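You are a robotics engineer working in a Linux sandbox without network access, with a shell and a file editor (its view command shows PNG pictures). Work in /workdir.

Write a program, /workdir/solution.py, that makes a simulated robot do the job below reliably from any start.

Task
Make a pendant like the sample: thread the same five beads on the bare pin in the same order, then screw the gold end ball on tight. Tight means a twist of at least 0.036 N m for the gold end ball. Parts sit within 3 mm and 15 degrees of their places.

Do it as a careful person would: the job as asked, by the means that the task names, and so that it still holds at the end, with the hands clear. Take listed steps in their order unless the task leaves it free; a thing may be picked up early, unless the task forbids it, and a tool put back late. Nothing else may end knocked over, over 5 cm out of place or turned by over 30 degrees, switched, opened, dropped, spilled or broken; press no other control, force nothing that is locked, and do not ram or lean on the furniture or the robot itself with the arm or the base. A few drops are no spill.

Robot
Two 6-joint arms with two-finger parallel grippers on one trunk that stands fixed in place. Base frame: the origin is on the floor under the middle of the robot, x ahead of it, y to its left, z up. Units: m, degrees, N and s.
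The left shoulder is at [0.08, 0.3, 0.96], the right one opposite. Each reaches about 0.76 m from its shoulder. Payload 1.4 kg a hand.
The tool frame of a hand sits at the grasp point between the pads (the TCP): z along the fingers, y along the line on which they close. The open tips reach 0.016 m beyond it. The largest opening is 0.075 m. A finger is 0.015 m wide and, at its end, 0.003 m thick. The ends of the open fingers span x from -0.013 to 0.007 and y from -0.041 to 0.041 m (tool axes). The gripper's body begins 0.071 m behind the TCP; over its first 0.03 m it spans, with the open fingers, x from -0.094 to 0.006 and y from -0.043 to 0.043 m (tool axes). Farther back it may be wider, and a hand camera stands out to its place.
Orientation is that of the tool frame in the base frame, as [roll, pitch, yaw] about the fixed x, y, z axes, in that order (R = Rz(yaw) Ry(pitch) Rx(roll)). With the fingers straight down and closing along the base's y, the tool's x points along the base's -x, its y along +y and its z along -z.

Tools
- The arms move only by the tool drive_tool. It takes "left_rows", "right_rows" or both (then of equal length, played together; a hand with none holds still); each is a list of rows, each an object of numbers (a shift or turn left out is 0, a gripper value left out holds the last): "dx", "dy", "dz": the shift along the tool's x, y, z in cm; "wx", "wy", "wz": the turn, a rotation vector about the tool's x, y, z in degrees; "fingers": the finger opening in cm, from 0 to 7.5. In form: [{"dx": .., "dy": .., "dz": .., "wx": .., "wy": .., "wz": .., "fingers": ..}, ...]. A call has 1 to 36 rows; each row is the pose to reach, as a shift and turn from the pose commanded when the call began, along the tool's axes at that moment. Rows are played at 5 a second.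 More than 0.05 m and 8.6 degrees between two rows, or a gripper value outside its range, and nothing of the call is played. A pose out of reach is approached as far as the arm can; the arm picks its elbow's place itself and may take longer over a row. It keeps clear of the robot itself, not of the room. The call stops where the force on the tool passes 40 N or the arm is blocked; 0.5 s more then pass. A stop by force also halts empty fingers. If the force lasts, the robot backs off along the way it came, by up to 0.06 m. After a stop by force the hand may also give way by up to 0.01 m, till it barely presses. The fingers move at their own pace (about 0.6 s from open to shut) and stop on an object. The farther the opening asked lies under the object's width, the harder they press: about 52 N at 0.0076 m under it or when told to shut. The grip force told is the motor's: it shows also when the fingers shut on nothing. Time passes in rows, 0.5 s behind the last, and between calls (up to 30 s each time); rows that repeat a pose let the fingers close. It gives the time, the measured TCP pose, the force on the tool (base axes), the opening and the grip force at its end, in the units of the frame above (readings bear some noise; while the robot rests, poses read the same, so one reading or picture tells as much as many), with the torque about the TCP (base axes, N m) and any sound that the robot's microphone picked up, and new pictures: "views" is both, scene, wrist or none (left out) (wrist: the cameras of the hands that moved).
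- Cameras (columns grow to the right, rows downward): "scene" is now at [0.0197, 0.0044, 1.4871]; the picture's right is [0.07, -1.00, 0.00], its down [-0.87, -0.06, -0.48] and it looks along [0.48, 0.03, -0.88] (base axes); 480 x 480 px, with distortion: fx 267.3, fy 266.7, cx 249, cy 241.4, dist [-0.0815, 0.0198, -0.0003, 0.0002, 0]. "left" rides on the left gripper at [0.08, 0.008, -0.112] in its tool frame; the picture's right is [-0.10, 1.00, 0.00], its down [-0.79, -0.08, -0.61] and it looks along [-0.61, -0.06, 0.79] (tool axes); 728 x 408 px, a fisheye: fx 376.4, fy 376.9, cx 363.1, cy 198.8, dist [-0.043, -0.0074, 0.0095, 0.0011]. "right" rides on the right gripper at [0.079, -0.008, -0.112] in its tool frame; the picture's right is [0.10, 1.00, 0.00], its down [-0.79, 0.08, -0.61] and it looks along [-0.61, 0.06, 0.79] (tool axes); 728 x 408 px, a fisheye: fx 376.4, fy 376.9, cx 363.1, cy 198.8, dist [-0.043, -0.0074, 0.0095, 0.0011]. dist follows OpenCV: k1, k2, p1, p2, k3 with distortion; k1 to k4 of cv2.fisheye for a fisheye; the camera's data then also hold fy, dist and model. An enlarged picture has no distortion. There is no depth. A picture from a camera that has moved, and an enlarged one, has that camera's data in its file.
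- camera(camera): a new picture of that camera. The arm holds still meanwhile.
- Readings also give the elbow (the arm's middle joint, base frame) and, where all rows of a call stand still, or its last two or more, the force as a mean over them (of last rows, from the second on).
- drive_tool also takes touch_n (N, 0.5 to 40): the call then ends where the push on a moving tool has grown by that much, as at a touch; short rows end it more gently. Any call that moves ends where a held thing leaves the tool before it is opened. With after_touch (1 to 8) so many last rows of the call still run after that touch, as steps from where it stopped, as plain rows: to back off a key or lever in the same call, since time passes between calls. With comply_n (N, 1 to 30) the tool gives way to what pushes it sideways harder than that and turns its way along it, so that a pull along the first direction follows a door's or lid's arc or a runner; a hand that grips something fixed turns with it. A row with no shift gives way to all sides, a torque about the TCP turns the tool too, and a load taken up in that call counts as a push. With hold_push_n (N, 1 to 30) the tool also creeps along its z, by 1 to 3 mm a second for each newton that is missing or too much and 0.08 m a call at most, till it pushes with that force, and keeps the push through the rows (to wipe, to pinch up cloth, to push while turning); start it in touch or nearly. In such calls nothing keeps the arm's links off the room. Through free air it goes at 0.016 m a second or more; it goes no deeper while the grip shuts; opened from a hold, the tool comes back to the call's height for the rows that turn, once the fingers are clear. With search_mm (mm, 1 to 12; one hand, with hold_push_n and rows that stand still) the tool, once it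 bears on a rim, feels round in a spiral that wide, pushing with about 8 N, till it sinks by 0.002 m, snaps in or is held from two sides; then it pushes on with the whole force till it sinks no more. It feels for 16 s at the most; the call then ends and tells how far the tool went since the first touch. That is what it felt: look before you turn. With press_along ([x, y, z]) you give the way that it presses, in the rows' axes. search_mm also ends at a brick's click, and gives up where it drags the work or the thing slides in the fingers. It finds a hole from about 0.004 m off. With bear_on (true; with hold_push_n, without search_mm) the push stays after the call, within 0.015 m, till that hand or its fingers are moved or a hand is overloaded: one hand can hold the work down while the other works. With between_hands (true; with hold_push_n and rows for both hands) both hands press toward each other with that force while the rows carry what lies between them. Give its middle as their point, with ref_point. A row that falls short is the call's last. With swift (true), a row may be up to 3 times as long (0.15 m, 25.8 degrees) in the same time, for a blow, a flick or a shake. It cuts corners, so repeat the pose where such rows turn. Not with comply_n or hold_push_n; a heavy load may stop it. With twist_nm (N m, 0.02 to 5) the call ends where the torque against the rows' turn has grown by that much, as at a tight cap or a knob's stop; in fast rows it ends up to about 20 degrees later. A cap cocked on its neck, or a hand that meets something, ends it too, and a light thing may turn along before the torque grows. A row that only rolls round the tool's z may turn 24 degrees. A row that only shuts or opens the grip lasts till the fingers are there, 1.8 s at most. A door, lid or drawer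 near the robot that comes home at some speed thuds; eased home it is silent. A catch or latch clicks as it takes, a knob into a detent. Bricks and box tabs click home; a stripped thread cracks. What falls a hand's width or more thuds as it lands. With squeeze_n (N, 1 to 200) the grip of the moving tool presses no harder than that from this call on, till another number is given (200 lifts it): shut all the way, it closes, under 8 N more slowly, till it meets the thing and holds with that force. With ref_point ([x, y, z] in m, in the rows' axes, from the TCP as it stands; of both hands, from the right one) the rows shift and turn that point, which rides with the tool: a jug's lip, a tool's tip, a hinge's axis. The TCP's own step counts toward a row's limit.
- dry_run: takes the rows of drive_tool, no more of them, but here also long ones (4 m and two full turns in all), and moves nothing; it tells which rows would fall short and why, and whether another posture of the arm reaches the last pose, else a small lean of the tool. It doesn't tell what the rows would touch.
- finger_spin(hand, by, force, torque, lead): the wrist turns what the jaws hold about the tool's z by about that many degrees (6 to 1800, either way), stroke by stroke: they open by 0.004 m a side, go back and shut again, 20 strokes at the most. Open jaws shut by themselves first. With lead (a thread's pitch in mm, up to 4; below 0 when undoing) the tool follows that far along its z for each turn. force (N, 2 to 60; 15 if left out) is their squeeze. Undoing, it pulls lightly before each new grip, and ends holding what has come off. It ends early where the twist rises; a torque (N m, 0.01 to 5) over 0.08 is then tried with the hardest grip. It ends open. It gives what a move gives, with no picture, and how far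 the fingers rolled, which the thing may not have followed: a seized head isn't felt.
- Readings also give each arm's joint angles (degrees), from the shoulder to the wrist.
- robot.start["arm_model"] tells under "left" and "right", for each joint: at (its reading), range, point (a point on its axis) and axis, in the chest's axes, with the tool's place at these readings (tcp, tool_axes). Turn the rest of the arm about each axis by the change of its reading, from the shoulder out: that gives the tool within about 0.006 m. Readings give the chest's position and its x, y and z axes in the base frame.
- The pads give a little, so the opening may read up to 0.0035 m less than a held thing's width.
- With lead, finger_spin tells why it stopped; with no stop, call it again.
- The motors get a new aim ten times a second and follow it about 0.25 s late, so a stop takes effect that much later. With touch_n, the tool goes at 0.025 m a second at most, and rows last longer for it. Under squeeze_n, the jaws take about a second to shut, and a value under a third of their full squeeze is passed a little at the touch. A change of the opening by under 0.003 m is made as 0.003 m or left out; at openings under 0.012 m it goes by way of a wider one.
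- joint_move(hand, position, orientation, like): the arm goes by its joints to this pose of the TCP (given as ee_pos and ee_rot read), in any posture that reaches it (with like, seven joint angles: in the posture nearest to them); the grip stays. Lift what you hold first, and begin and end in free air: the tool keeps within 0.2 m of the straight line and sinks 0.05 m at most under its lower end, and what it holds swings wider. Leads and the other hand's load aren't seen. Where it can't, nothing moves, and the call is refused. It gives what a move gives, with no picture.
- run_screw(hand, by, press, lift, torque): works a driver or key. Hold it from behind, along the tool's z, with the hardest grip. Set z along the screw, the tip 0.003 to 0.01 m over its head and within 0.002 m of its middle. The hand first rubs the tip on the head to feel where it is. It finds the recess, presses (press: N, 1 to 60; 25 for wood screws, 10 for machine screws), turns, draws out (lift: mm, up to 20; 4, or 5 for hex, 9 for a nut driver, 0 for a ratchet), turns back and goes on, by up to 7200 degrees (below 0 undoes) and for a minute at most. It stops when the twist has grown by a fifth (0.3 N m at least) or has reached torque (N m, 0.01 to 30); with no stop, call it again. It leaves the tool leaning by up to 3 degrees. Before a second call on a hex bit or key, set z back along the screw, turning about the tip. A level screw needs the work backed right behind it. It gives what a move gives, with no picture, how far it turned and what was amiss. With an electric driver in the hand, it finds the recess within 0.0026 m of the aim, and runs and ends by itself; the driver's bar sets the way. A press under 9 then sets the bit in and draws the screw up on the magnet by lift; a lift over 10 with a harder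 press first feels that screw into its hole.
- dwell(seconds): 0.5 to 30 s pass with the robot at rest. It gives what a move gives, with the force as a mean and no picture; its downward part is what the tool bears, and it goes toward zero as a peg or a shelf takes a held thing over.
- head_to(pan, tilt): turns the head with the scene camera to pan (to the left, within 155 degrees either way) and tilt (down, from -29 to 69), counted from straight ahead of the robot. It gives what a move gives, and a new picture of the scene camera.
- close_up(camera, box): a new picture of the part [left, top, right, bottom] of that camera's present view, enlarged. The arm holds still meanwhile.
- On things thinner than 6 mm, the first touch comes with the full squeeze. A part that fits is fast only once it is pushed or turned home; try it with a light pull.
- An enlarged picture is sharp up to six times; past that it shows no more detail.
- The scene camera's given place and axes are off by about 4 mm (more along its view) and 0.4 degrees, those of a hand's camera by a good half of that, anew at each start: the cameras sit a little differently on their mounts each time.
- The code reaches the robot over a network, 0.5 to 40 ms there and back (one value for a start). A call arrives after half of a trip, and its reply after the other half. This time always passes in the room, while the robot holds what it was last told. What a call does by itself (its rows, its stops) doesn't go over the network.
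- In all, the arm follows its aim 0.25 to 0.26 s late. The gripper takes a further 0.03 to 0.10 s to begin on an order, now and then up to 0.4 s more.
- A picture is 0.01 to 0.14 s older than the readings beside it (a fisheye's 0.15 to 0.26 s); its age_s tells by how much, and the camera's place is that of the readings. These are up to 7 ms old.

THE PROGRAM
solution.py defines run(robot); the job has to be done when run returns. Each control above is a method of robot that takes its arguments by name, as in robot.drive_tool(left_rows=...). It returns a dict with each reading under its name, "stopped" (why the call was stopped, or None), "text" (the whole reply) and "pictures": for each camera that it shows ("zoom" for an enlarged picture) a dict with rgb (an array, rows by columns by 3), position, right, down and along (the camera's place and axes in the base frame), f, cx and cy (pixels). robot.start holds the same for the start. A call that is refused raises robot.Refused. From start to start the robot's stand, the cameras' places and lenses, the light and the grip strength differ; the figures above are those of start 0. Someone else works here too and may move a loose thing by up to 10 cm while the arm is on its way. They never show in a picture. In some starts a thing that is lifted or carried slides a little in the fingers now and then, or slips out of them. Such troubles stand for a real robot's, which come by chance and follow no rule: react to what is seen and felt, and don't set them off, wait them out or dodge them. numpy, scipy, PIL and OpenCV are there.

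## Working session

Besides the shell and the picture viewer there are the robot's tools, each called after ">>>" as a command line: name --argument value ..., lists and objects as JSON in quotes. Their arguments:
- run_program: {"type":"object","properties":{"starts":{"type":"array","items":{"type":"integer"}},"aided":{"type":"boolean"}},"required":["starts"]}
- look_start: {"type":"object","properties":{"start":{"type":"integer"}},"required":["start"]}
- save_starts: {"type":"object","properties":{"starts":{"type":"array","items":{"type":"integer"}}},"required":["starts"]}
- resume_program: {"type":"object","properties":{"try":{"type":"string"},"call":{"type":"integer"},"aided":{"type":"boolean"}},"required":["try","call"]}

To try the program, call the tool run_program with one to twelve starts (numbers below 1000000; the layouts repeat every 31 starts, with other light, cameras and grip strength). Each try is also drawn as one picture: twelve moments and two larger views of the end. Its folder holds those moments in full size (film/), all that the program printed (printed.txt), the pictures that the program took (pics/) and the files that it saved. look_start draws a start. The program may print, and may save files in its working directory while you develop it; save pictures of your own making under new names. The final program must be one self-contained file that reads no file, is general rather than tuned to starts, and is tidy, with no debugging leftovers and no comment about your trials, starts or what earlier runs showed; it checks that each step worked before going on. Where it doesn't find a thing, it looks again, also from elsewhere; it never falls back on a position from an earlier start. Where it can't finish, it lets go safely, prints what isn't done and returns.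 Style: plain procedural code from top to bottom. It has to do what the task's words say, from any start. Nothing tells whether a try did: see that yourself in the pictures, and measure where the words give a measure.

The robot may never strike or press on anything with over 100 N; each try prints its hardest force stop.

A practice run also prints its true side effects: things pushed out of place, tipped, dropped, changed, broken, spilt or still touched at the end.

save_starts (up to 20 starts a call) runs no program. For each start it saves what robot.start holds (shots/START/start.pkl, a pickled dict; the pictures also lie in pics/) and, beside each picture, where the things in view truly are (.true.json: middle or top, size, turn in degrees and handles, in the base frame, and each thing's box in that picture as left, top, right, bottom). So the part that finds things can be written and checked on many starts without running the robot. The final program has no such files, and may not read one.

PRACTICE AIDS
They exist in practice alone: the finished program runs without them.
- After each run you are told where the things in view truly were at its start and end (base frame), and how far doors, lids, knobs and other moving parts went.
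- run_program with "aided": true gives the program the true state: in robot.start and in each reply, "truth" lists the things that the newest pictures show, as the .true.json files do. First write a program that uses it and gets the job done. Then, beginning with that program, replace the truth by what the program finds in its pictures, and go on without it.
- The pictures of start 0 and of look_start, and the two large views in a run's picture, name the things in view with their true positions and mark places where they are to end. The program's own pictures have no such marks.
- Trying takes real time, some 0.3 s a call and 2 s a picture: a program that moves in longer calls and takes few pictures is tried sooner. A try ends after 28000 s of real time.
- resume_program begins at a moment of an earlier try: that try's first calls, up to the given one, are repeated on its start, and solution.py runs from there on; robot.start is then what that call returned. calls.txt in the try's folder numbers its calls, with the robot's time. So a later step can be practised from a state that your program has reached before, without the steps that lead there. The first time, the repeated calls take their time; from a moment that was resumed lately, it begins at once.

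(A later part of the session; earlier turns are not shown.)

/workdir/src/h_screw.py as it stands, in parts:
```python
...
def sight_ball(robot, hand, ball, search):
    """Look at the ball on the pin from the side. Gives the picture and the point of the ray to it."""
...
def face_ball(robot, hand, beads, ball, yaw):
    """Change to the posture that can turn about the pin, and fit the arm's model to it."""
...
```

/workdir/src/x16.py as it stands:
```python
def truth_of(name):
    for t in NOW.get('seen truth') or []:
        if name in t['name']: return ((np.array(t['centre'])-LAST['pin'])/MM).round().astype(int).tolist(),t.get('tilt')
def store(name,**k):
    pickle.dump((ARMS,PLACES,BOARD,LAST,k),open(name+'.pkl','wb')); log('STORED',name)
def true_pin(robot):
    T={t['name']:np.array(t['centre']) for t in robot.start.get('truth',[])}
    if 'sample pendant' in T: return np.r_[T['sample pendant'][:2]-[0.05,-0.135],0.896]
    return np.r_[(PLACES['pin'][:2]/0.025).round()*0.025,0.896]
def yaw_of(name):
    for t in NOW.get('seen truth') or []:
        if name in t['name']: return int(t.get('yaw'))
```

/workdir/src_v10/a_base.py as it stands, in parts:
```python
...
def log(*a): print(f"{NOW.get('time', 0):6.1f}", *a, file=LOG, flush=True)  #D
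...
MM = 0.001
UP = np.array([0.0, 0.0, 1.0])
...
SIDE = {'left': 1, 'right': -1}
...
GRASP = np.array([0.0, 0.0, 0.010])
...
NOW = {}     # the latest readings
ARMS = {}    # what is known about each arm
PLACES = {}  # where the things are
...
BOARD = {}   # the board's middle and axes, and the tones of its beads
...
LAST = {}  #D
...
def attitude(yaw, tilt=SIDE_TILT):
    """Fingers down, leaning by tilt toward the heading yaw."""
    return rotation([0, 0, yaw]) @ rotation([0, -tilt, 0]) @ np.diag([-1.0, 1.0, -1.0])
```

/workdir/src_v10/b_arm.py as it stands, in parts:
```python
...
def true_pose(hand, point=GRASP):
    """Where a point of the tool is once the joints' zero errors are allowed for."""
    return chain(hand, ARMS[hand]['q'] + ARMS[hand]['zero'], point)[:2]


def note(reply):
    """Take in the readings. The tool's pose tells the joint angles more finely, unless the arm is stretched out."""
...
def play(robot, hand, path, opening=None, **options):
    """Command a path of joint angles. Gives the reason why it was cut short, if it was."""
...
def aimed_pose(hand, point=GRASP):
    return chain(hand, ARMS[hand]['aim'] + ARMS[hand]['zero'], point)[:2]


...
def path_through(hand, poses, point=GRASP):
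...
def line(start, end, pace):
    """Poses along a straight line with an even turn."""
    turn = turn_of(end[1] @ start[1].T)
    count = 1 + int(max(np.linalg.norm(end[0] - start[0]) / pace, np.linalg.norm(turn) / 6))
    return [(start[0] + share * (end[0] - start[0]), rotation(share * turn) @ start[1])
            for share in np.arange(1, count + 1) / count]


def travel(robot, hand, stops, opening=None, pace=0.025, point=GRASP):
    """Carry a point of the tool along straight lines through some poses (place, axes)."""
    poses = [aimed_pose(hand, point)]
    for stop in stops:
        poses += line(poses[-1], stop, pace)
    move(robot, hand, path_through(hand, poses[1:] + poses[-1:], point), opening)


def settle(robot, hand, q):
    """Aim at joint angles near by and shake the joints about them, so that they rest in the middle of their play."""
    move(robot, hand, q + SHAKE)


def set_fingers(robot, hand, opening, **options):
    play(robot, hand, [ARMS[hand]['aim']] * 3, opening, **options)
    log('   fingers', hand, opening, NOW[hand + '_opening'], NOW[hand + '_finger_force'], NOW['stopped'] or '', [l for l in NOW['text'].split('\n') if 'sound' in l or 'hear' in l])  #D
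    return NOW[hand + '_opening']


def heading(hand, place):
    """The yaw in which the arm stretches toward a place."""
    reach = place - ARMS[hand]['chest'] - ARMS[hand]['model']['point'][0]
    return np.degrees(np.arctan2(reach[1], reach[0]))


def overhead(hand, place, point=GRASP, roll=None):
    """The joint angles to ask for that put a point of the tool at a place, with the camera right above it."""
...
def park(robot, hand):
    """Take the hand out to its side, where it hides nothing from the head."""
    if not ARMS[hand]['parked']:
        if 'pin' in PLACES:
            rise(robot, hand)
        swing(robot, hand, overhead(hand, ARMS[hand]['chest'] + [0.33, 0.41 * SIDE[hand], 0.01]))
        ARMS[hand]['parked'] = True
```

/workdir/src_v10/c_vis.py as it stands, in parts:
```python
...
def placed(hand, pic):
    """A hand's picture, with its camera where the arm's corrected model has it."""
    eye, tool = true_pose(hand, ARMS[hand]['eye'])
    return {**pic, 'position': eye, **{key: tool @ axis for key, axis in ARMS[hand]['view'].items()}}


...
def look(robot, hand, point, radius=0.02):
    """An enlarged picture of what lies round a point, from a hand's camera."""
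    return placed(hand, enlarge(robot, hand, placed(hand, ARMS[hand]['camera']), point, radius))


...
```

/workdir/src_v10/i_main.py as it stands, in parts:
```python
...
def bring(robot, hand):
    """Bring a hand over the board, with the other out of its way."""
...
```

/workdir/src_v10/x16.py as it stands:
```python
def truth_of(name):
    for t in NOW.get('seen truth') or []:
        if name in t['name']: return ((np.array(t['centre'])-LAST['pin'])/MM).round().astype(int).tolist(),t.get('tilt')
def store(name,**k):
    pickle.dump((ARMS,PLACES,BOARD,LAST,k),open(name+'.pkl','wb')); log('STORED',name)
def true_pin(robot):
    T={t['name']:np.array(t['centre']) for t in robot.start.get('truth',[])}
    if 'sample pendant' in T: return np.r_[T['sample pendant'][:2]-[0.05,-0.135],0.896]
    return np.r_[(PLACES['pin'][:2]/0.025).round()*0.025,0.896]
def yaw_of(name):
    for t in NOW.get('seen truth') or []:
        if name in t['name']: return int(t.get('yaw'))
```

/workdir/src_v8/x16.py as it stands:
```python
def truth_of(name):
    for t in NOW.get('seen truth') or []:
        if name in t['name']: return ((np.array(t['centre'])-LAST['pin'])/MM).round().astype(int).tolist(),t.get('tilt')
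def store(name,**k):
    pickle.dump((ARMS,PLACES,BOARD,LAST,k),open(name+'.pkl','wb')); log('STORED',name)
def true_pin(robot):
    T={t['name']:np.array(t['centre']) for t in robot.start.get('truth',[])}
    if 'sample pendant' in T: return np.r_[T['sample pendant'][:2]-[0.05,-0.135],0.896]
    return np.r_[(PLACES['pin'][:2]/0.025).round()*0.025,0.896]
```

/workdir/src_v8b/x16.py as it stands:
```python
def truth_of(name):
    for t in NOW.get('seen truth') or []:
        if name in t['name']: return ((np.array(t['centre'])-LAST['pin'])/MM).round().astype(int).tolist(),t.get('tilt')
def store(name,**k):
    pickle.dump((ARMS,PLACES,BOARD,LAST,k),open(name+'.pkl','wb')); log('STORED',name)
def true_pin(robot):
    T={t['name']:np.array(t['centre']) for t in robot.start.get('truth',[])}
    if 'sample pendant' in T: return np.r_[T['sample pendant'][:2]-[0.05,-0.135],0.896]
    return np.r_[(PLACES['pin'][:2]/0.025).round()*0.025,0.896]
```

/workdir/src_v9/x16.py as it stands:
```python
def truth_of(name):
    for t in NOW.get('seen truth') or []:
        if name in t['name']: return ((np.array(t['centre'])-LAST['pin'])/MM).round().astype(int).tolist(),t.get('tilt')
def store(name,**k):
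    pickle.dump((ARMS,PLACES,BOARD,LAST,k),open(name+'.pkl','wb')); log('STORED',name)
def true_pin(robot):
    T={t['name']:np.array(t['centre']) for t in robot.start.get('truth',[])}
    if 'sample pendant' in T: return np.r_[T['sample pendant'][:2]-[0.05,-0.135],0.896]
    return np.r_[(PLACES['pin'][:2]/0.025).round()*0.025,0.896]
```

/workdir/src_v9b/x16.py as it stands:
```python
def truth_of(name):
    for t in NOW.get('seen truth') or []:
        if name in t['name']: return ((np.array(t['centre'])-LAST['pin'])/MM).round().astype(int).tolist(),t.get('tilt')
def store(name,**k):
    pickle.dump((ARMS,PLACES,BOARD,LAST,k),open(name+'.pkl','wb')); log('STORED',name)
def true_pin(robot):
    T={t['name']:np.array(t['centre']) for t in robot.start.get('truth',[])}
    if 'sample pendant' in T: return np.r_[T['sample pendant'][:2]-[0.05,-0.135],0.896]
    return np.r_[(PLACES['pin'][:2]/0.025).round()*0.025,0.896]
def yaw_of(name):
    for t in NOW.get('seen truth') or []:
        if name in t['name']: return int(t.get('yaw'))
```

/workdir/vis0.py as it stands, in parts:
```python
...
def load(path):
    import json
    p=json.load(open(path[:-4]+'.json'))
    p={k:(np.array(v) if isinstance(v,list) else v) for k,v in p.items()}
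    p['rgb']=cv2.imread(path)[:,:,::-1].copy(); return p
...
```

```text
truly, at the start (base frame, m): green glass bead middle [0.455, -0.04, 0.824], turned -90.0 degrees; fluted silver bead middle [0.375, -0.26, 0.823], turned -90.0 degrees; white pearl bead middle [0.38, 0.005, 0.825], turned -90.0 degrees; pink glass bead middle [0.455, 0.005, 0.824], turned -90.0 degrees; black glass bead middle [0.38, -0.085, 0.823], turned -90.0 degrees; gold end ball middle [0.375, -0.305, 0.826], turned -90.0 degrees; sample pendant middle [0.475, -0.285, 0.861], turned -90.0 degrees; red glass bead middle [0.375, -0.215, 0.823], turned -90.0 degrees; bare pendant pin middle [0.425, -0.15, 0.857], turned -90.0 degrees; bead board middle [0.425, -0.15, 0.816], turned -90.0 degrees; terminal zero key middle [0.601, -0.3, 0.827], slid to -0.0 (shut 0.0, open 0.002); terminal enter key middle [0.601, -0.324, 0.827], slid to -0.0 (shut 0.0, open 0.002); terminal clear key middle [0.601, -0.276, 0.827], slid to -0.0 (shut 0.0, open 0.002); terminal eight key middle [0.622, -0.3, 0.827], slid to -0.0 (shut 0.0, open 0.002); terminal nine key middle [0.622, -0.324, 0.827], slid to -0.0 (shut 0.0, open 0.002); terminal seven key middle [0.622, -0.276, 0.827], slid to -0.0 (shut 0.0, open 0.002)
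truly, at the end (base frame, m): green glass bead middle [0.426, -0.15, 0.841], turned 168.0 degrees; fluted silver bead middle [0.426, -0.15, 0.851], turned 168.0 degrees; white pearl bead middle [0.426, -0.15, 0.862], turned 104.0 degrees; pink glass bead middle [0.426, -0.15, 0.874], turned 75.0 degrees; black glass bead middle [0.426, -0.149, 0.884], turned -53.0 degrees; gold end ball middle [0.426, -0.15, 0.895], turned -75.0 degrees; sample pendant middle [0.476, -0.285, 0.861], turned -90.0 degrees; red glass bead middle [0.376, -0.215, 0.823], turned -90.0 degrees; bare pendant pin middle [0.426, -0.15, 0.857], turned -92.0 degrees; bead board middle [0.426, -0.15, 0.816], turned -90.0 degrees; terminal enter key middle [0.601, -0.324, 0.827], slid to -0.0 (shut 0.0, open 0.002); terminal zero key middle [0.601, -0.3, 0.827], slid to -0.0 (shut 0.0, open 0.002); terminal clear key middle [0.601, -0.276, 0.827], slid to -0.0 (shut 0.0, open 0.002); terminal nine key middle [0.622, -0.324, 0.827], slid to -0.0 (shut 0.0, open 0.002); terminal eight key middle [0.622, -0.3, 0.827], slid to -0.0 (shut 0.0, open 0.002); terminal seven key middle [0.622, -0.276, 0.827], slid to -0.0 (shut 0.0, open 0.002)
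truly, parts that move: terminal zero key slides from 0 (shut) to 2 (open) mm: -0 at the start, -0 to -0 on the way, -0 at the end; terminal enter key slides from 0 (shut) to 2 (open) mm: -0 at the start, -0 to -0 on the way, -0 at the end; terminal clear key slides from 0 (shut) to 2 (open) mm: -0 at the start, -0 to -0 on the way, -0 at the end; terminal eight key slides from 0 (shut) to 2 (open) mm: -0 at the start, -0 to -0 on the way, -0 at the end; terminal nine key slides from 0 (shut) to 2 (open) mm: -0 at the start, -0 to -0 on the way, -0 at the end; terminal seven key slides from 0 (shut) to 2 (open) mm: -0 at the start, -0 to -0 on the way, -0 at the end; packing drawer slides from 0 (shut) to 280 (open) mm: 0 at the start, 0 to 0 on the way, 0 at the end; pink ring box lid turns from 0 (shut) to 100 (open) degrees: -0 at the start, -0 to -0 on the way, -0 at the end
The gold ball holds against a twist of 0.11 N m.
Done: green, silver, white, pink, black and the gold ball, screwed tight.

start 434004: the program ran to its end; ended at 976 s after 599 calls; force stops 0; side effects: none; picture: runs/069_start434004/film.png
truly, at the start (base frame, m): green glass bead middle [0.505, 0.01, 0.824], turned -90.0 degrees; fluted silver bead middle [0.425, -0.21, 0.823], turned -90.0 degrees; white pearl bead middle [0.43, 0.055, 0.825], turned -90.0 degrees; pink glass bead middle [0.505, 0.055, 0.824], turned -90.0 degrees; black glass bead middle [0.43, -0.035, 0.823], turned -90.0 degrees; gold end ball middle [0.425, -0.255, 0.826], turned -90.0 degrees; sample pendant middle [0.525, -0.235, 0.861], turned -90.0 degrees; red glass bead middle [0.425, -0.165, 0.823], turned -90.0 degrees; bare pendant pin middle [0.475, -0.1, 0.857], turned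 -90.0 degrees; bead board middle [0.475, -0.1, 0.816], turned -90.0 degrees; terminal enter key middle [0.651, -0.274, 0.827], slid to -0.0 (shut 0.0, open 0.002); terminal zero key middle [0.651, -0.25, 0.827], slid to -0.0 (shut 0.0, open 0.002); terminal clear key middle [0.651, -0.226, 0.827], slid to -0.0 (shut 0.0, open 0.002); terminal nine key middle [0.672, -0.274, 0.827], slid to -0.0 (shut 0.0, open 0.002); packing drawer middle [0.553, 0.15, 0.699], slid to 0.0 (shut 0.0, open 0.28); terminal eight key middle [0.672, -0.25, 0.827], slid to -0.0 (shut 0.0, open 0.002)
truly, at the end (base frame, m): green glass bead middle [0.476, -0.099, 0.841], turned -100.0 degrees; fluted silver bead middle [0.476, -0.099, 0.851], turned -93.0 degrees; white pearl bead middle [0.476, -0.099, 0.862], turned -121.0 degrees; pink glass bead middle [0.476, -0.099, 0.874], turned -121.0 degrees; black glass bead middle [0.477, -0.1, 0.884], turned -118.0 degrees; gold end ball middle [0.476, -0.1, 0.895], turned 3.0 degrees; sample pendant middle [0.525, -0.235, 0.861], turned -90.0 degrees; red glass bead middle [0.426, -0.164, 0.823], turned -90.0 degrees; bare pendant pin middle [0.476, -0.1, 0.857], turned -92.0 degrees; bead board middle [0.476, -0.1, 0.816], turned -90.0 degrees; terminal enter key middle [0.651, -0.274, 0.827], slid to -0.0 (shut 0.0, open 0.002); terminal zero key middle [0.651, -0.25, 0.827], slid to -0.0 (shut 0.0, open 0.002); terminal nine key middle [0.672, -0.274, 0.827], slid to -0.0 (shut 0.0, open 0.002); terminal clear key middle [0.651, -0.226, 0.827], slid to -0.0 (shut 0.0, open 0.002); terminal eight key middle [0.672, -0.25, 0.827], slid to -0.0 (shut 0.0, open 0.002); terminal six key middle [0.693, -0.274, 0.827], slid to -0.0 (shut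 0.0, open 0.002)
truly, parts that move: terminal enter key slides from 0 (shut) to 2 (open) mm: -0 at the start, -0 to -0 on the way, -0 at the end; terminal zero key slides from 0 (shut) to 2 (open) mm: -0 at the start, -0 to -0 on the way, -0 at the end; terminal clear key slides from 0 (shut) to 2 (open) mm: -0 at the start, -0 to -0 on the way, -0 at the end; terminal nine key slides from 0 (shut) to 2 (open) mm: -0 at the start, -0 to -0 on the way, -0 at the end; packing drawer slides from 0 (shut) to 280 (open) mm: 0 at the start, 0 to 0 on the way, 0 at the end; terminal eight key slides from 0 (shut) to 2 (open) mm: -0 at the start, -0 to -0 on the way, -0 at the end; terminal seven key slides from 0 (shut) to 2 (open) mm: -0 at the start, -0 to -0 on the way, -0 at the end; terminal six key slides from 0 (shut) to 2 (open) mm: -0 at the start, -0 to -0 on the way, -0 at the end
The gold ball holds against a twist of 0.13 N m.
Done: green, silver, white, pink, black and the gold ball, screwed tight.

start 505553: the program ran to its end; ended at 963 s after 597 calls; force stops 0; side effects: none; picture: runs/069_start505553/film.png
truly, at the start (base frame, m): green glass bead middle [0.455, 0.06, 0.824], turned -90.0 degrees; fluted silver bead middle [0.375, -0.16, 0.823], turned -90.0 degrees; white pearl bead middle [0.38, 0.105, 0.825], turned -90.0 degrees; pink glass bead middle [0.455, 0.105, 0.824], turned -90.0 degrees; black glass bead middle [0.38, 0.015, 0.823], turned -90.0 degrees; gold end ball middle [0.375, -0.205, 0.826], turned -90.0 degrees; sample pendant middle [0.475, -0.185, 0.861], turned -90.0 degrees; red glass bead middle [0.375, -0.115, 0.823], turned -90.0 degrees; terminal enter key middle [0.601, -0.224, 0.827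], slid to -0.0 (shut 0.0, open 0.002); terminal zero key middle [0.601, -0.2, 0.827], slid to -0.0 (shut 0.0, open 0.002); packing drawer middle [0.503, 0.2, 0.699], slid to 0.0 (shut 0.0, open 0.28); terminal nine key middle [0.622, -0.224, 0.827], slid to -0.0 (shut 0.0, open 0.002); terminal clear key middle [0.601, -0.176, 0.827], slid to -0.0 (shut 0.0, open 0.002); blue glass bead middle [0.38, 0.06, 0.824], turned -90.0 degrees; terminal eight key middle [0.622, -0.2, 0.827], slid to -0.0 (shut 0.0, open 0.002); bare pendant pin middle [0.425, -0.05, 0.857], turned -90.0 degrees
truly, at the end (base frame, m): green glass bead middle [0.427, -0.049, 0.841], turned -117.0 degrees; fluted silver bead middle [0.427, -0.05, 0.851], turned -135.0 degrees; white pearl bead middle [0.427, -0.05, 0.862], turned -135.0 degrees; pink glass bead middle [0.427, -0.049, 0.874], turned -163.0 degrees; black glass bead middle [0.426, -0.049, 0.884], turned 60.0 degrees; gold end ball middle [0.426, -0.05, 0.895], turned -1.0 degrees; sample pendant middle [0.475, -0.185, 0.861], turned -91.0 degrees; red glass bead middle [0.376, -0.114, 0.823], turned -91.0 degrees; terminal enter key middle [0.601, -0.224, 0.827], slid to -0.0 (shut 0.0, open 0.002); terminal zero key middle [0.601, -0.2, 0.827], slid to -0.0 (shut 0.0, open 0.002); terminal nine key middle [0.622, -0.224, 0.827], slid to -0.0 (shut 0.0, open 0.002); terminal clear key middle [0.601, -0.176, 0.827], slid to -0.0 (shut 0.0, open 0.002); blue glass bead middle [0.384, 0.061, 0.824], turned -91.0 degrees; terminal eight key middle [0.622, -0.2, 0.827], slid to -0.0 (shut 0.0, open 0.002); terminal six key middle [0.643, -0.224, 0.827], slid to -0.0 (shut 0.0, open 0.002); packing drawer middle [0.503, 0.2, 0.699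], slid to 0.0 (shut 0.0, open 0.28)
truly, parts that move: terminal enter key slides from 0 (shut) to 2 (open) mm: -0 at the start, -0 to -0 on the way, -0 at the end; terminal zero key slides from 0 (shut) to 2 (open) mm: -0 at the start, -0 to -0 on the way, -0 at the end; packing drawer slides from 0 (shut) to 280 (open) mm: 0 at the start, 0 to 0 on the way, 0 at the end; terminal nine key slides from 0 (shut) to 2 (open) mm: -0 at the start, -0 to -0 on the way, -0 at the end; terminal clear key slides from 0 (shut) to 2 (open) mm: -0 at the start, -0 to -0 on the way, -0 at the end; terminal eight key slides from 0 (shut) to 2 (open) mm: -0 at the start, -0 to -0 on the way, -0 at the end; terminal seven key slides from 0 (shut) to 2 (open) mm: -0 at the start, -0 to -0 on the way, -0 at the end; terminal six key slides from 0 (shut) to 2 (open) mm: -0 at the start, -0 to -0 on the way, -0 at the end
The gold ball holds against a twist of 0.12 N m.
Done: green, silver, white, pink, black and the gold ball, screwed tight.

start 555557: the program ran to its end; ended at 961 s after 591 calls; force stops 0; side effects: none; picture: runs/069_start555557/film.png
truly, at the start (base frame, m): green glass bead middle [0.405, 0.06, 0.824], turned -90.0 degrees; fluted silver bead middle [0.325, -0.16, 0.823], turned -90.0 degrees; white pearl bead middle [0.33, 0.105, 0.825], turned -90.0 degrees; pink glass bead middle [0.405, 0.105, 0.824], turned -90.0 degrees; black glass bead middle [0.33, 0.015, 0.823], turned -90.0 degrees; gold end ball middle [0.325, -0.205, 0.826], turned -90.0 degrees; sample pendant middle [0.425, -0.185, 0.861], turned -90.0 degrees; terminal enter key middle [0.551, -0.224, 0.827], slid to -0.0 (shut 0.0, open 0.002); terminal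 zero key middle [0.551, -0.2, 0.827], slid to -0.0 (shut 0.0, open 0.002); terminal nine key middle [0.572, -0.224, 0.827], slid to -0.0 (shut 0.0, open 0.002); terminal clear key middle [0.551, -0.176, 0.827], slid to -0.0 (shut 0.0, open 0.002); terminal eight key middle [0.572, -0.2, 0.827], slid to -0.0 (shut 0.0, open 0.002); red glass bead middle [0.325, -0.115, 0.823], turned -90.0 degrees; terminal six key middle [0.593, -0.224, 0.827], slid to -0.0 (shut 0.0, open 0.002); packing drawer middle [0.453, 0.2, 0.699], slid to 0.0 (shut 0.0, open 0.28); terminal seven key middle [0.572, -0.176, 0.827], slid to -0.0 (shut 0.0, open 0.002)
truly, at the end (base frame, m): green glass bead middle [0.376, -0.049, 0.841], turned 143.0 degrees; fluted silver bead middle [0.376, -0.049, 0.851], turned 75.0 degrees; white pearl bead middle [0.376, -0.05, 0.862], turned 14.0 degrees; pink glass bead middle [0.376, -0.05, 0.874], turned -58.0 degrees; black glass bead middle [0.376, -0.049, 0.884], turned 94.0 degrees; gold end ball middle [0.376, -0.05, 0.895], turned -50.0 degrees; sample pendant middle [0.426, -0.185, 0.861], turned -90.0 degrees; terminal enter key middle [0.551, -0.224, 0.827], slid to -0.0 (shut 0.0, open 0.002); red glass bead middle [0.326, -0.115, 0.823], turned -90.0 degrees; terminal zero key middle [0.551, -0.2, 0.827], slid to -0.0 (shut 0.0, open 0.002); terminal nine key middle [0.572, -0.224, 0.827], slid to -0.0 (shut 0.0, open 0.002); terminal eight key middle [0.572, -0.2, 0.827], slid to -0.0 (shut 0.0, open 0.002); terminal clear key middle [0.551, -0.176, 0.827], slid to -0.0 (shut 0.0, open 0.002); terminal six key middle [0.593, -0.224, 0.827], slid to -0.0 (shut 0.0, open 0.002); terminal seven key middle [0.572, -0.176, 0.827], slid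 to -0.0 (shut 0.0, open 0.002); terminal five key middle [0.593, -0.2, 0.827], slid to -0.0 (shut 0.0, open 0.002)
truly, parts that move: terminal enter key slides from 0 (shut) to 2 (open) mm: -0 at the start, -0 to -0 on the way, -0 at the end; terminal zero key slides from 0 (shut) to 2 (open) mm: -0 at the start, -0 to -0 on the way, -0 at the end; terminal nine key slides from 0 (shut) to 2 (open) mm: -0 at the start, -0 to -0 on the way, -0 at the end; terminal clear key slides from 0 (shut) to 2 (open) mm: -0 at the start, -0 to -0 on the way, -0 at the end; terminal eight key slides from 0 (shut) to 2 (open) mm: -0 at the start, -0 to -0 on the way, -0 at the end; terminal six key slides from 0 (shut) to 2 (open) mm: -0 at the start, -0 to -0 on the way, -0 at the end; packing drawer slides from 0 (shut) to 280 (open) mm: 0 at the start, 0 to 0 on the way, 0 at the end; terminal seven key slides from 0 (shut) to 2 (open) mm: -0 at the start, -0 to -0 on the way, -0 at the end
The gold ball holds against a twist of 0.07 N m.
Done: green, silver, white, pink, black and the gold ball, screwed tight.

start 651007: the program ran to its end; ended at 1155 s after 714 calls; force stops 0; side effects: none; picture: runs/069_start651007/film.png
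truly, at the start (base frame, m): green glass bead middle [0.555, 0.11, 0.824], turned -90.0 degrees; fluted silver bead middle [0.475, -0.11, 0.823], turned -90.0 degrees; white pearl bead middle [0.48, 0.155, 0.825], turned -90.0 degrees; pink glass bead middle [0.555, 0.155, 0.824], turned -90.0 degrees; black glass bead middle [0.48, 0.065, 0.823], turned -90.0 degrees; gold end ball middle [0.475, -0.155, 0.826], turned -90.0 degrees; blue glass bead middle [0.48, 0.11, 0.824], turned -90.0 degrees; sample pendant middle [0.575, -0.135, 0.861], turned -90.0 degrees; red glass bead middle [0.475, -0.065, 0.823], turned -90.0 degrees; packing drawer middle [0.603, 0.25, 0.699], slid to 0.0 (shut 0.0, open 0.28); bare pendant pin middle [0.525, 0.0, 0.857], turned -90.0 degrees; bead board middle [0.525, 0.0, 0.816], turned -90.0 degrees; terminal enter key middle [0.701, -0.174, 0.827], slid to -0.0 (shut 0.0, open 0.002); terminal zero key middle [0.701, -0.15, 0.827], slid to -0.0 (shut 0.0, open 0.002); terminal nine key middle [0.722, -0.174, 0.827], slid to -0.0 (shut 0.0, open 0.002); terminal clear key middle [0.701, -0.126, 0.827], slid to -0.0 (shut 0.0, open 0.002)
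truly, at the end (base frame, m): green glass bead middle [0.526, 0.0, 0.841], turned -104.0 degrees; fluted silver bead middle [0.526, 0.0, 0.851], turned -100.0 degrees; white pearl bead middle [0.526, 0.0, 0.862], turned -122.0 degrees; pink glass bead middle [0.526, 0.0, 0.874], turned -142.0 degrees; black glass bead middle [0.526, 0.0, 0.884], turned 175.0 degrees; gold end ball middle [0.525, 0.0, 0.895], turned 17.0 degrees; blue glass bead middle [0.481, 0.11, 0.824], turned -90.0 degrees; sample pendant middle [0.575, -0.135, 0.861], turned -90.0 degrees; red glass bead middle [0.475, -0.065, 0.823], turned -90.0 degrees; packing drawer middle [0.603, 0.25, 0.699], slid to 0.0 (shut 0.0, open 0.28)
truly, parts that move: packing drawer slides from 0 (shut) to 280 (open) mm: 0 at the start, 0 to 0 on the way, 0 at the end; terminal enter key slides from 0 (shut) to 2 (open) mm: -0 at the start, -0 to -0 on the way, -0 at the end; terminal zero key slides from 0 (shut) to 2 (open) mm: -0 at the start, -0 to -0 on the way, -0 at the end; terminal nine key slides from 0 (shut) to 2 (open) mm: -0 at the start, -0 to -0 on the way, -0 at the end; terminal clear key slides from 0 (shut) to 2 (open) mm: -0 at the start, -0 to -0 on the way, -0 at the end; terminal eight key slides from 0 (shut) to 2 (open) mm: -0 at the start, -0 to -0 on the way, -0 at the end; terminal seven key slides from 0 (shut) to 2 (open) mm: -0 at the start, -0 to -0 on the way, -0 at the end; pink ring box lid turns from 0 (shut) to 100 (open) degrees: -0 at the start, -0 to -0 on the way, -0 at the end
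The gold ball holds against a twist of 0.12 N m.
Done: green, silver, white, pink, black and the gold ball, screwed tight.

start 189108: the program ran to its end; ended at 1202 s after 749 calls; force stops 0; side effects: none; picture: runs/069_start189108/film.png
truly, at the start (base frame, m): green glass bead middle [0.505, 0.11, 0.824], turned -90.0 degrees; fluted silver bead middle [0.425, -0.11, 0.823], turned -90.0 degrees; white pearl bead middle [0.43, 0.155, 0.825], turned -90.0 degrees; pink glass bead middle [0.505, 0.155, 0.824], turned -90.0 degrees; black glass bead middle [0.43, 0.065, 0.823], turned -90.0 degrees; gold end ball middle [0.425, -0.155, 0.826], turned -90.0 degrees; blue glass bead middle [0.43, 0.11, 0.824], turned -90.0 degrees; sample pendant middle [0.525, -0.135, 0.861], turned -90.0 degrees; red glass bead middle [0.425, -0.065, 0.823], turned -90.0 degrees; packing drawer middle [0.553, 0.25, 0.699], slid to 0.0 (shut 0.0, open 0.28); terminal enter key middle [0.651, -0.174, 0.827], slid to -0.0 (shut 0.0, open 0.002); terminal zero key middle [0.651, -0.15, 0.827], slid to -0.0 (shut 0.0, open 0.002); terminal nine key middle [0.672, -0.174, 0.827], slid to -0.0 (shut 0.0, open 0.002); bare pendant pin middle [0.475, 0.0, 0.857], turned -90.0 degrees; terminal clear key middle [0.651, -0.126, 0.827], slid to -0.0 (shut 0.0, open 0.002); bead board middle [0.475, 0.0, 0.816], turned -90.0 degrees
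truly, at the end (base frame, m): green glass bead middle [0.476, 0.001, 0.841], turned -126.0 degrees; fluted silver bead middle [0.476, 0.001, 0.851], turned -133.0 degrees; white pearl bead middle [0.476, 0.001, 0.862], turned -170.0 degrees; pink glass bead middle [0.476, 0.001, 0.874], turned 154.0 degrees; black glass bead middle [0.476, 0.001, 0.884], turned -108.0 degrees; gold end ball middle [0.476, 0.0, 0.895], turned -49.0 degrees; blue glass bead middle [0.431, 0.11, 0.824], turned -90.0 degrees; sample pendant middle [0.525, -0.135, 0.861], turned -90.0 degrees; red glass bead middle [0.426, -0.065, 0.823], turned -90.0 degrees; packing drawer middle [0.553, 0.25, 0.699], slid to 0.0 (shut 0.0, open 0.28); terminal enter key middle [0.651, -0.174, 0.827], slid to -0.0 (shut 0.0, open 0.002); terminal zero key middle [0.651, -0.15, 0.827], slid to -0.0 (shut 0.0, open 0.002); terminal nine key middle [0.672, -0.174, 0.827], slid to -0.0 (shut 0.0, open 0.002); bare pendant pin middle [0.476, 0.0, 0.857], turned -92.0 degrees; terminal clear key middle [0.651, -0.126, 0.827], slid to -0.0 (shut 0.0, open 0.002)
truly, parts that move: packing drawer slides from 0 (shut) to 280 (open) mm: 0 at the start, 0 to 0 on the way, 0 at the end; terminal enter key slides from 0 (shut) to 2 (open) mm: -0 at the start, -0 to -0 on the way, -0 at the end; terminal zero key slides from 0 (shut) to 2 (open) mm: -0 at the start, -0 to -0 on the way, -0 at the end; terminal nine key slides from 0 (shut) to 2 (open) mm: -0 at the start, -0 to -0 on the way, -0 at the end; terminal clear key slides from 0 (shut) to 2 (open) mm: -0 at the start, -0 to -0 on the way, -0 at the end; terminal eight key slides from 0 (shut) to 2 (open) mm: -0 at the start, -0 to -0 on the way, -0 at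 the end; terminal six key slides from 0 (shut) to 2 (open) mm: -0 at the start, -0 to -0 on the way, -0 at the end; terminal seven key slides from 0 (shut) to 2 (open) mm: -0 at the start, -0 to -0 on the way, -0 at the end
The gold ball holds against a twist of 0.09 N m.
Done: green, silver, white, pink, black and the gold ball, screwed tight.

start 280562: the program ran to its end; ended at 915 s after 579 calls; force stops 0; side effects: none; picture: runs/069_start280562/film.png
truly, at the start (base frame, m): green glass bead middle [0.455, -0.04, 0.824], turned -90.0 degrees; fluted silver bead middle [0.375, -0.26, 0.823], turned -90.0 degrees; white pearl bead middle [0.38, 0.005, 0.825], turned -90.0 degrees; pink glass bead middle [0.455, 0.005, 0.824], turned -90.0 degrees; black glass bead middle [0.38, -0.085, 0.823], turned -90.0 degrees; gold end ball middle [0.375, -0.305, 0.826], turned -90.0 degrees; sample pendant middle [0.475, -0.285, 0.861], turned -90.0 degrees; red glass bead middle [0.375, -0.215, 0.823], turned -90.0 degrees; bare pendant pin middle [0.425, -0.15, 0.857], turned -90.0 degrees; bead board middle [0.425, -0.15, 0.816], turned -90.0 degrees; terminal zero key middle [0.601, -0.3, 0.827], slid to -0.0 (shut 0.0, open 0.002); terminal enter key middle [0.601, -0.324, 0.827], slid to -0.0 (shut 0.0, open 0.002); terminal clear key middle [0.601, -0.276, 0.827], slid to -0.0 (shut 0.0, open 0.002); terminal eight key middle [0.622, -0.3, 0.827], slid to -0.0 (shut 0.0, open 0.002); terminal nine key middle [0.622, -0.324, 0.827], slid to -0.0 (shut 0.0, open 0.002); terminal seven key middle [0.622, -0.276, 0.827], slid to -0.0 (shut 0.0, open 0.002)
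truly, at the end (base frame, m): green glass bead middle [0.426, -0.149, 0.841], turned -102.0 degrees; fluted silver bead middle [0.427, -0.15, 0.851], turned -112.0 degrees; white pearl bead middle [0.427, -0.15, 0.862], turned -149.0 degrees; pink glass bead middle [0.427, -0.15, 0.874], turned -149.0 degrees; black glass bead middle [0.427, -0.149, 0.884], turned -83.0 degrees; gold end ball middle [0.427, -0.15, 0.895], turned 5.0 degrees; sample pendant middle [0.476, -0.285, 0.861], turned -90.0 degrees; red glass bead middle [0.377, -0.214, 0.823], turned -90.0 degrees; bare pendant pin middle [0.427, -0.15, 0.857], turned -91.0 degrees; bead board middle [0.427, -0.149, 0.816], turned -90.0 degrees; terminal enter key middle [0.601, -0.324, 0.827], slid to -0.0 (shut 0.0, open 0.002); terminal zero key middle [0.601, -0.3, 0.827], slid to -0.0 (shut 0.0, open 0.002); terminal clear key middle [0.601, -0.276, 0.827], slid to -0.0 (shut 0.0, open 0.002); terminal nine key middle [0.622, -0.324, 0.827], slid to -0.0 (shut 0.0, open 0.002); terminal eight key middle [0.622, -0.3, 0.827], slid to -0.0 (shut 0.0, open 0.002); terminal seven key middle [0.622, -0.276, 0.827], slid to -0.0 (shut 0.0, open 0.002)
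truly, parts that move: terminal zero key slides from 0 (shut) to 2 (open) mm: -0 at the start, -0 to -0 on the way, -0 at the end; terminal enter key slides from 0 (shut) to 2 (open) mm: -0 at the start, -0 to -0 on the way, -0 at the end; terminal clear key slides from 0 (shut) to 2 (open) mm: -0 at the start, -0 to -0 on the way, -0 at the end; terminal eight key slides from 0 (shut) to 2 (open) mm: -0 at the start, -0 to -0 on the way, -0 at the end; terminal nine key slides from 0 (shut) to 2 (open) mm: -0 at the start, -0 to -0 on the way, -0 at the end; terminal seven key slides from 0 (shut) to 2 (open) mm: -0 at the start, -0 to -0 on the way, -0 at the end; packing drawer slides from 0 (shut) to 280 (open) mm: 0 at the start, 0 to 0 on the way, 0 at the end; pink ring box lid turns from 0 (shut) to 100 (open) degrees: -0 at the start, -0 to -0 on the way, -0 at the end
The gold ball holds against a twist of 0.11 N m.
Done: green, silver, white, pink, black and the gold ball, screwed tight.

start 808099: the program ran to its end; ended at 1020 s after 623 calls; force stops 0; side effects: none; picture: runs/069_start808099/film.png
truly, at the start (base frame, m): green glass bead middle [0.555, 0.11, 0.824], turned -90.0 degrees; fluted silver bead middle [0.475, -0.11, 0.823], turned -90.0 degrees; white pearl bead middle [0.48, 0.155, 0.825], turned -90.0 degrees; pink glass bead middle [0.555, 0.155, 0.824], turned -90.0 degrees; black glass bead middle [0.48, 0.065, 0.823], turned -90.0 degrees; gold end ball middle [0.475, -0.155, 0.826], turned -90.0 degrees; blue glass bead middle [0.48, 0.11, 0.824], turned -90.0 degrees; sample pendant middle [0.575, -0.135, 0.861], turned -90.0 degrees; red glass bead middle [0.475, -0.065, 0.823], turned -90.0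 degrees; packing drawer middle [0.603, 0.25, 0.699], slid to 0.0 (shut 0.0, open 0.28); bare pendant pin middle [0.525, 0.0, 0.857], turned -90.0 degrees; bead board middle [0.525, 0.0, 0.816], turned -90.0 degrees; terminal enter key middle [0.701, -0.174, 0.827], slid to -0.0 (shut 0.0, open 0.002); terminal zero key middle [0.701, -0.15, 0.827], slid to -0.0 (shut 0.0, open 0.002); terminal nine key middle [0.722, -0.174, 0.827], slid to -0.0 (shut 0.0, open 0.002); terminal clear key middle [0.701, -0.126, 0.827], slid to -0.0 (shut 0.0, open 0.002)
truly, at the end (base frame, m): green glass bead middle [0.525, 0.0, 0.841], turned -105.0 degrees; fluted silver bead middle [0.525, 0.0, 0.851], turned -106.0 degrees; white pearl bead middle [0.525, 0.0, 0.862], turned -142.0 degrees; pink glass bead middle [0.525, 0.0, 0.874], turned -179.0 degrees; black glass bead middle [0.526, 0.0, 0.884], turned -29.0 degrees; gold end ball middle [0.526, 0.0, 0.895], turned -4.0 degrees; blue glass bead middle [0.481, 0.11, 0.824], turned -90.0 degrees; sample pendant middle [0.575, -0.135, 0.861], turned -90.0 degrees; red glass bead middle [0.476, -0.065, 0.823], turned -90.0 degrees; packing drawer middle [0.603, 0.25, 0.699], slid to 0.0 (shut 0.0, open 0.28)
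truly, parts that move: packing drawer slides from 0 (shut) to 280 (open) mm: 0 at the start, 0 to 0 on the way, 0 at the end; terminal enter key slides from 0 (shut) to 2 (open) mm: -0 at the start, -0 to -0 on the way, -0 at the end; terminal zero key slides from 0 (shut) to 2 (open) mm: -0 at the start, -0 to -0 on the way, -0 at the end; terminal nine key slides from 0 (shut) to 2 (open) mm: -0 at the start, -0 to -0 on the way, -0 at the end; terminal clear key slides from 0 (shut) to 2 (open) mm: -0 at the start, -0 to -0 on the way, -0 at the end; terminal eight key slides from 0 (shut) to 2 (open) mm: -0 at the start, -0 to -0 on the way, -0 at the end; terminal seven key slides from 0 (shut) to 2 (open) mm: -0 at the start, -0 to -0 on the way, -0 at the end; pink ring box lid turns from 0 (shut) to 100 (open) degrees: -0 at the start, -0 to -0 on the way, -0 at the end
The gold ball holds against a twist of 0.13 N m.
Done: green, silver, white, pink, black and the gold ball, screwed tight.

start 945526: the program ran to its end; ended at 997 s after 601 calls; force stops 0; side effects: none; picture: runs/069_start945526/film.png
truly, at the start (base frame, m): green glass bead middle [0.405, 0.06, 0.824], turned -90.0 degrees; fluted silver bead middle [0.325, -0.16, 0.823], turned -90.0 degrees; white pearl bead middle [0.33, 0.105, 0.825], turned -90.0 degrees; pink glass bead middle [0.405, 0.105, 0.824], turned -90.0 degrees; black glass bead middle [0.33, 0.015, 0.823], turned -90.0 degrees; gold end ball middle [0.325, -0.205, 0.826], turned -90.0 degrees; sample pendant middle [0.425, -0.185, 0.861], turned -90.0 degrees; terminal enter key middle [0.551, -0.224, 0.827], slid to -0.0 (shut 0.0, open 0.002); terminal zero key middle [0.551, -0.2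, 0.827], slid to -0.0 (shut 0.0, open 0.002); terminal nine key middle [0.572, -0.224, 0.827], slid to -0.0 (shut 0.0, open 0.002); red glass bead middle [0.325, -0.115, 0.823], turned -90.0 degrees; terminal clear key middle [0.551, -0.176, 0.827], slid to -0.0 (shut 0.0, open 0.002); terminal eight key middle [0.572, -0.2, 0.827], slid to -0.0 (shut 0.0, open 0.002); packing drawer middle [0.453, 0.2, 0.699], slid to 0.0 (shut 0.0, open 0.28); terminal six key middle [0.593, -0.224, 0.827], slid to -0.0 (shut 0.0, open 0.002); terminal seven key middle [0.572, -0.176, 0.827], slid to -0.0 (shut 0.0, open 0.002)
truly, at the end (base frame, m): green glass bead middle [0.376, -0.05, 0.841], turned -105.0 degrees; fluted silver bead middle [0.376, -0.049, 0.851], turned -96.0 degrees; white pearl bead middle [0.376, -0.049, 0.862], turned -117.0 degrees; pink glass bead middle [0.376, -0.049, 0.874], turned -126.0 degrees; black glass bead middle [0.376, -0.049, 0.884], turned -122.0 degrees; gold end ball middle [0.376, -0.05, 0.895], turned -4.0 degrees; sample pendant middle [0.425, -0.185, 0.861], turned -91.0 degrees; terminal enter key middle [0.551, -0.224, 0.827], slid to -0.0 (shut 0.0, open 0.002); red glass bead middle [0.326, -0.114, 0.823], turned -91.0 degrees; terminal zero key middle [0.551, -0.2, 0.827], slid to -0.0 (shut 0.0, open 0.002); terminal nine key middle [0.572, -0.224, 0.827], slid to -0.0 (shut 0.0, open 0.002); terminal eight key middle [0.572, -0.2, 0.827], slid to -0.0 (shut 0.0, open 0.002); terminal clear key middle [0.551, -0.176, 0.827], slid to -0.0 (shut 0.0, open 0.002); terminal six key middle [0.593, -0.224, 0.827], slid to -0.0 (shut 0.0, open 0.002); packing drawer middle [0.453, 0.2, 0.699], slid to 0.0 (shut 0.0, open 0.28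); terminal seven key middle [0.572, -0.176, 0.827], slid to -0.0 (shut 0.0, open 0.002)
truly, parts that move: terminal enter key slides from 0 (shut) to 2 (open) mm: -0 at the start, -0 to -0 on the way, -0 at the end; terminal zero key slides from 0 (shut) to 2 (open) mm: -0 at the start, -0 to -0 on the way, -0 at the end; terminal nine key slides from 0 (shut) to 2 (open) mm: -0 at the start, -0 to -0 on the way, -0 at the end; terminal clear key slides from 0 (shut) to 2 (open) mm: -0 at the start, -0 to -0 on the way, -0 at the end; terminal eight key slides from 0 (shut) to 2 (open) mm: -0 at the start, -0 to -0 on the way, -0 at the end; packing drawer slides from 0 (shut) to 280 (open) mm: 0 at the start, 0 to 0 on the way, 0 at the end; terminal six key slides from 0 (shut) to 2 (open) mm: -0 at the start, -0 to -0 on the way, -0 at the end; terminal seven key slides from 0 (shut) to 2 (open) mm: -0 at the start, -0 to -0 on the way, -0 at the end
The gold ball holds against a twist of 0.12 N m.
Done: green, silver, white, pink, black and the gold ball, screwed tight.
```

```bash
cd /workdir && tail -12 runs/066_start3168/calls.txt && tail -12 runs/066_start217013/calls.txt && ls runs/066_start3168/*.pkl && cat > src/x31.py <<'EOF'
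def ft(name):
    for t in NOW.get('seen truth') or []:
        if name in t['name']: return int(t['yaw'])
def peek(robot,hand):
    k=dict(NOW); look(robot,hand,PLACES['pin']); s=NOW['seen truth']; r=ft('gold'),ft('black'),ft('pink'); NOW.update(k); NOW['seen truth']=s; return r
def xstroke(robot, hand, ball, yaw, aim, squeeze, deep, dz, turns):
    tool = attitude(yaw + turns[0])
    travel(robot, hand, [(aim-deep*MM*UP, tool)], 0.026)
    for k in range(12):
        settle(robot, hand, path_through(hand, [(aim-deep*MM*UP, tool)])[0])
        miss = sight_ball(robot, hand, ball, 6 * MM)[1] - deep*MM*UP - true_pose(hand, GRASP)[0]
        aim = aim + 0.5 * miss
        if np.linalg.norm(miss[:2]) < (1.2 + 0.1 * k) * MM and abs(miss[2]) < (1.0 + 0.1 * k) * MM:
            break
    y0=peek(robot,hand)[0]
    set_fingers(robot, hand, 0, squeeze_n=squeeze)
    if squeeze<8: set_fingers(robot, hand, 0)
    out=[]; ys=[]
    for turn in turns:
        poses = line(aimed_pose(hand), (aim + (dz-deep) * MM * UP, attitude(yaw + turn)), 2 * MM)
        play(robot, hand, path_through(hand, poses + poses[-1:]))
        ys.append(peek(robot,hand)[0])
        out.append(f"{ys[-1]}/{NOW[hand + '_moment'][2]:.2f}/h{(true_pose(hand)[0]-ball)[2]/MM:.1f}")
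    ff=NOW[hand+'_finger_force']
    set_fingers(robot, hand, 0.026)
    p=peek(robot,hand)
    log('X','fwd' if turns[0]>turns[-1] else 'BACK',squeeze,ff,'deep',deep,'dz',dz,y0,*out,'end',*p)
    return aim,abs((p[0]-y0+180)%360-180)
def run(robot):
    A,P,B,L,k=pickle.load(open('/workdir/runs/SRC/placed.pkl','rb'))
    ARMS.update(A); PLACES.update(P); BOARD.update(B); LAST.update(L); hand=k['hand']
    note(robot.dwell(seconds=0.5))
    ARMS[hand]['aim']=overhead(hand, ARMS[hand]['chest'] + [0.33, 0.41 * SIDE[hand], 0.01]); ARMS[hand]['parked']=True
    log('X aim-q',ARMS[hand]['aim']-ARMS[hand]['q'])
    bring(robot,hand)
    ball = PLACES['pin'] + 1 * MM * UP
    yaw = heading(hand, ball)
    face_ball(robot, hand, ['green','silver','white','pink','black'], ball, yaw)
    F=[40,20,0,-20,-40]; Bk=[-15,0,15]; aim=ball
    for finish in (0,1,0,1):
        for sq in (5,8,12,17,24,35):
            aim,t=xstroke(robot,hand,ball,yaw,aim,sq,0,-1,Bk)
            if t>12: break
        for n in range(3):
            aim,t=xstroke(robot,hand,ball,yaw,aim,35,4,-5,F)
        if not finish:
            for n in range(2):
                aim,t=xstroke(robot,hand,ball,yaw,aim,35,0,-5,F)
    park(robot,hand)
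EOF
sed 's/SRC/066_start3168/' src/x31.py > src/x31a.py && ./mk.sh x16.py x31a.py
```

```text
694 1096.1 s drive_tool
695 1097.6 s drive_tool
696 1099.0 s drive_tool
697 1099.0 s close_up
698 1101.4 s drive_tool
699 1109.2 s drive_tool
700 1110.0 s drive_tool
701 1111.0 s head_to
702 1111.4 s close_up
703 1111.6 s close_up
704 1111.7 s close_up
705 1114.4 s close_up
535 806.6 s drive_tool
536 808.2 s drive_tool
537 809.7 s drive_tool
538 811.0 s drive_tool
539 811.0 s close_up
540 813.2 s drive_tool
541 821.0 s drive_tool
542 822.0 s head_to
543 822.3 s close_up
544 822.5 s close_up
545 822.6 s close_up
546 825.3 s close_up
runs/066_start3168/placed.pkl
```

>>> resume_program --try "066_start3168" --call 705 --aided true

```text
start 3168: the program ran to its end; ended at 1684 s after 544 calls; force stops 0; side effects: none; picture: runs/070_start3168/film.png
truly, at the start (base frame, m): green glass bead middle [0.405, 0.06, 0.824], turned -90.0 degrees; fluted silver bead middle [0.325, -0.16, 0.823], turned -90.0 degrees; white pearl bead middle [0.33, 0.105, 0.825], turned -90.0 degrees; pink glass bead middle [0.405, 0.105, 0.824], turned -90.0 degrees; black glass bead middle [0.33, 0.015, 0.823], turned -90.0 degrees; gold end ball middle [0.325, -0.205, 0.826], turned -90.0 degrees; sample pendant middle [0.425, -0.185, 0.861], turned -90.0 degrees; terminal enter key middle [0.551, -0.224, 0.827], slid to -0.0 (shut 0.0, open 0.002); terminal zero key middle [0.551, -0.2, 0.827], slid to -0.0 (shut 0.0, open 0.002); terminal nine key middle [0.572, -0.224, 0.827], slid to -0.0 (shut 0.0, open 0.002); terminal clear key middle [0.551, -0.176, 0.827], slid to -0.0 (shut 0.0, open 0.002); terminal eight key middle [0.572, -0.2, 0.827], slid to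 -0.0 (shut 0.0, open 0.002); red glass bead middle [0.325, -0.115, 0.823], turned -90.0 degrees; terminal six key middle [0.593, -0.224, 0.827], slid to -0.0 (shut 0.0, open 0.002); packing drawer middle [0.453, 0.2, 0.699], slid to 0.0 (shut 0.0, open 0.28); terminal seven key middle [0.572, -0.176, 0.827], slid to -0.0 (shut 0.0, open 0.002)
truly, at the end (base frame, m): green glass bead middle [0.376, -0.05, 0.841], turned 67.0 degrees; fluted silver bead middle [0.376, -0.05, 0.851], turned 30.0 degrees; white pearl bead middle [0.376, -0.05, 0.862], turned -34.0 degrees; pink glass bead middle [0.376, -0.05, 0.874], turned -143.0 degrees; black glass bead middle [0.377, -0.049, 0.884], turned -39.0 degrees; gold end ball middle [0.377, -0.049, 0.895], turned -81.0 degrees; sample pendant middle [0.425, -0.185, 0.861], turned -91.0 degrees; terminal enter key middle [0.551, -0.224, 0.827], slid to -0.0 (shut 0.0, open 0.002); terminal zero key middle [0.551, -0.2, 0.827], slid to -0.0 (shut 0.0, open 0.002); terminal nine key middle [0.572, -0.224, 0.827], slid to -0.0 (shut 0.0, open 0.002); terminal eight key middle [0.572, -0.2, 0.827], slid to -0.0 (shut 0.0, open 0.002); terminal clear key middle [0.551, -0.176, 0.827], slid to -0.0 (shut 0.0, open 0.002); terminal six key middle [0.593, -0.224, 0.827], slid to -0.0 (shut 0.0, open 0.002); terminal seven key middle [0.572, -0.176, 0.827], slid to -0.0 (shut 0.0, open 0.002); terminal five key middle [0.593, -0.2, 0.827], slid to -0.0 (shut 0.0, open 0.002); packing drawer middle [0.453, 0.2, 0.699], slid to 0.0 (shut 0.0, open 0.28)
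truly, parts that move: terminal enter key slides from 0 (shut) to 2 (open) mm: -0 at the start, -0 to -0 on the way, -0 at the end; terminal zero key slides from 0 (shut) to 2 (open) mm: -0 at the start, -0 to -0 on the way, -0 at the end; terminal nine key slides from 0 (shut) to 2 (open) mm: -0 at the start, -0 to -0 on the way, -0 at the end; terminal clear key slides from 0 (shut) to 2 (open) mm: -0 at the start, -0 to -0 on the way, -0 at the end; terminal eight key slides from 0 (shut) to 2 (open) mm: -0 at the start, -0 to -0 on the way, -0 at the end; terminal six key slides from 0 (shut) to 2 (open) mm: -0 at the start, -0 to -0 on the way, -0 at the end; packing drawer slides from 0 (shut) to 280 (open) mm: 0 at the start, 0 to 0 on the way, 0 at the end; terminal seven key slides from 0 (shut) to 2 (open) mm: -0 at the start, -0 to -0 on the way, -0 at the end
```

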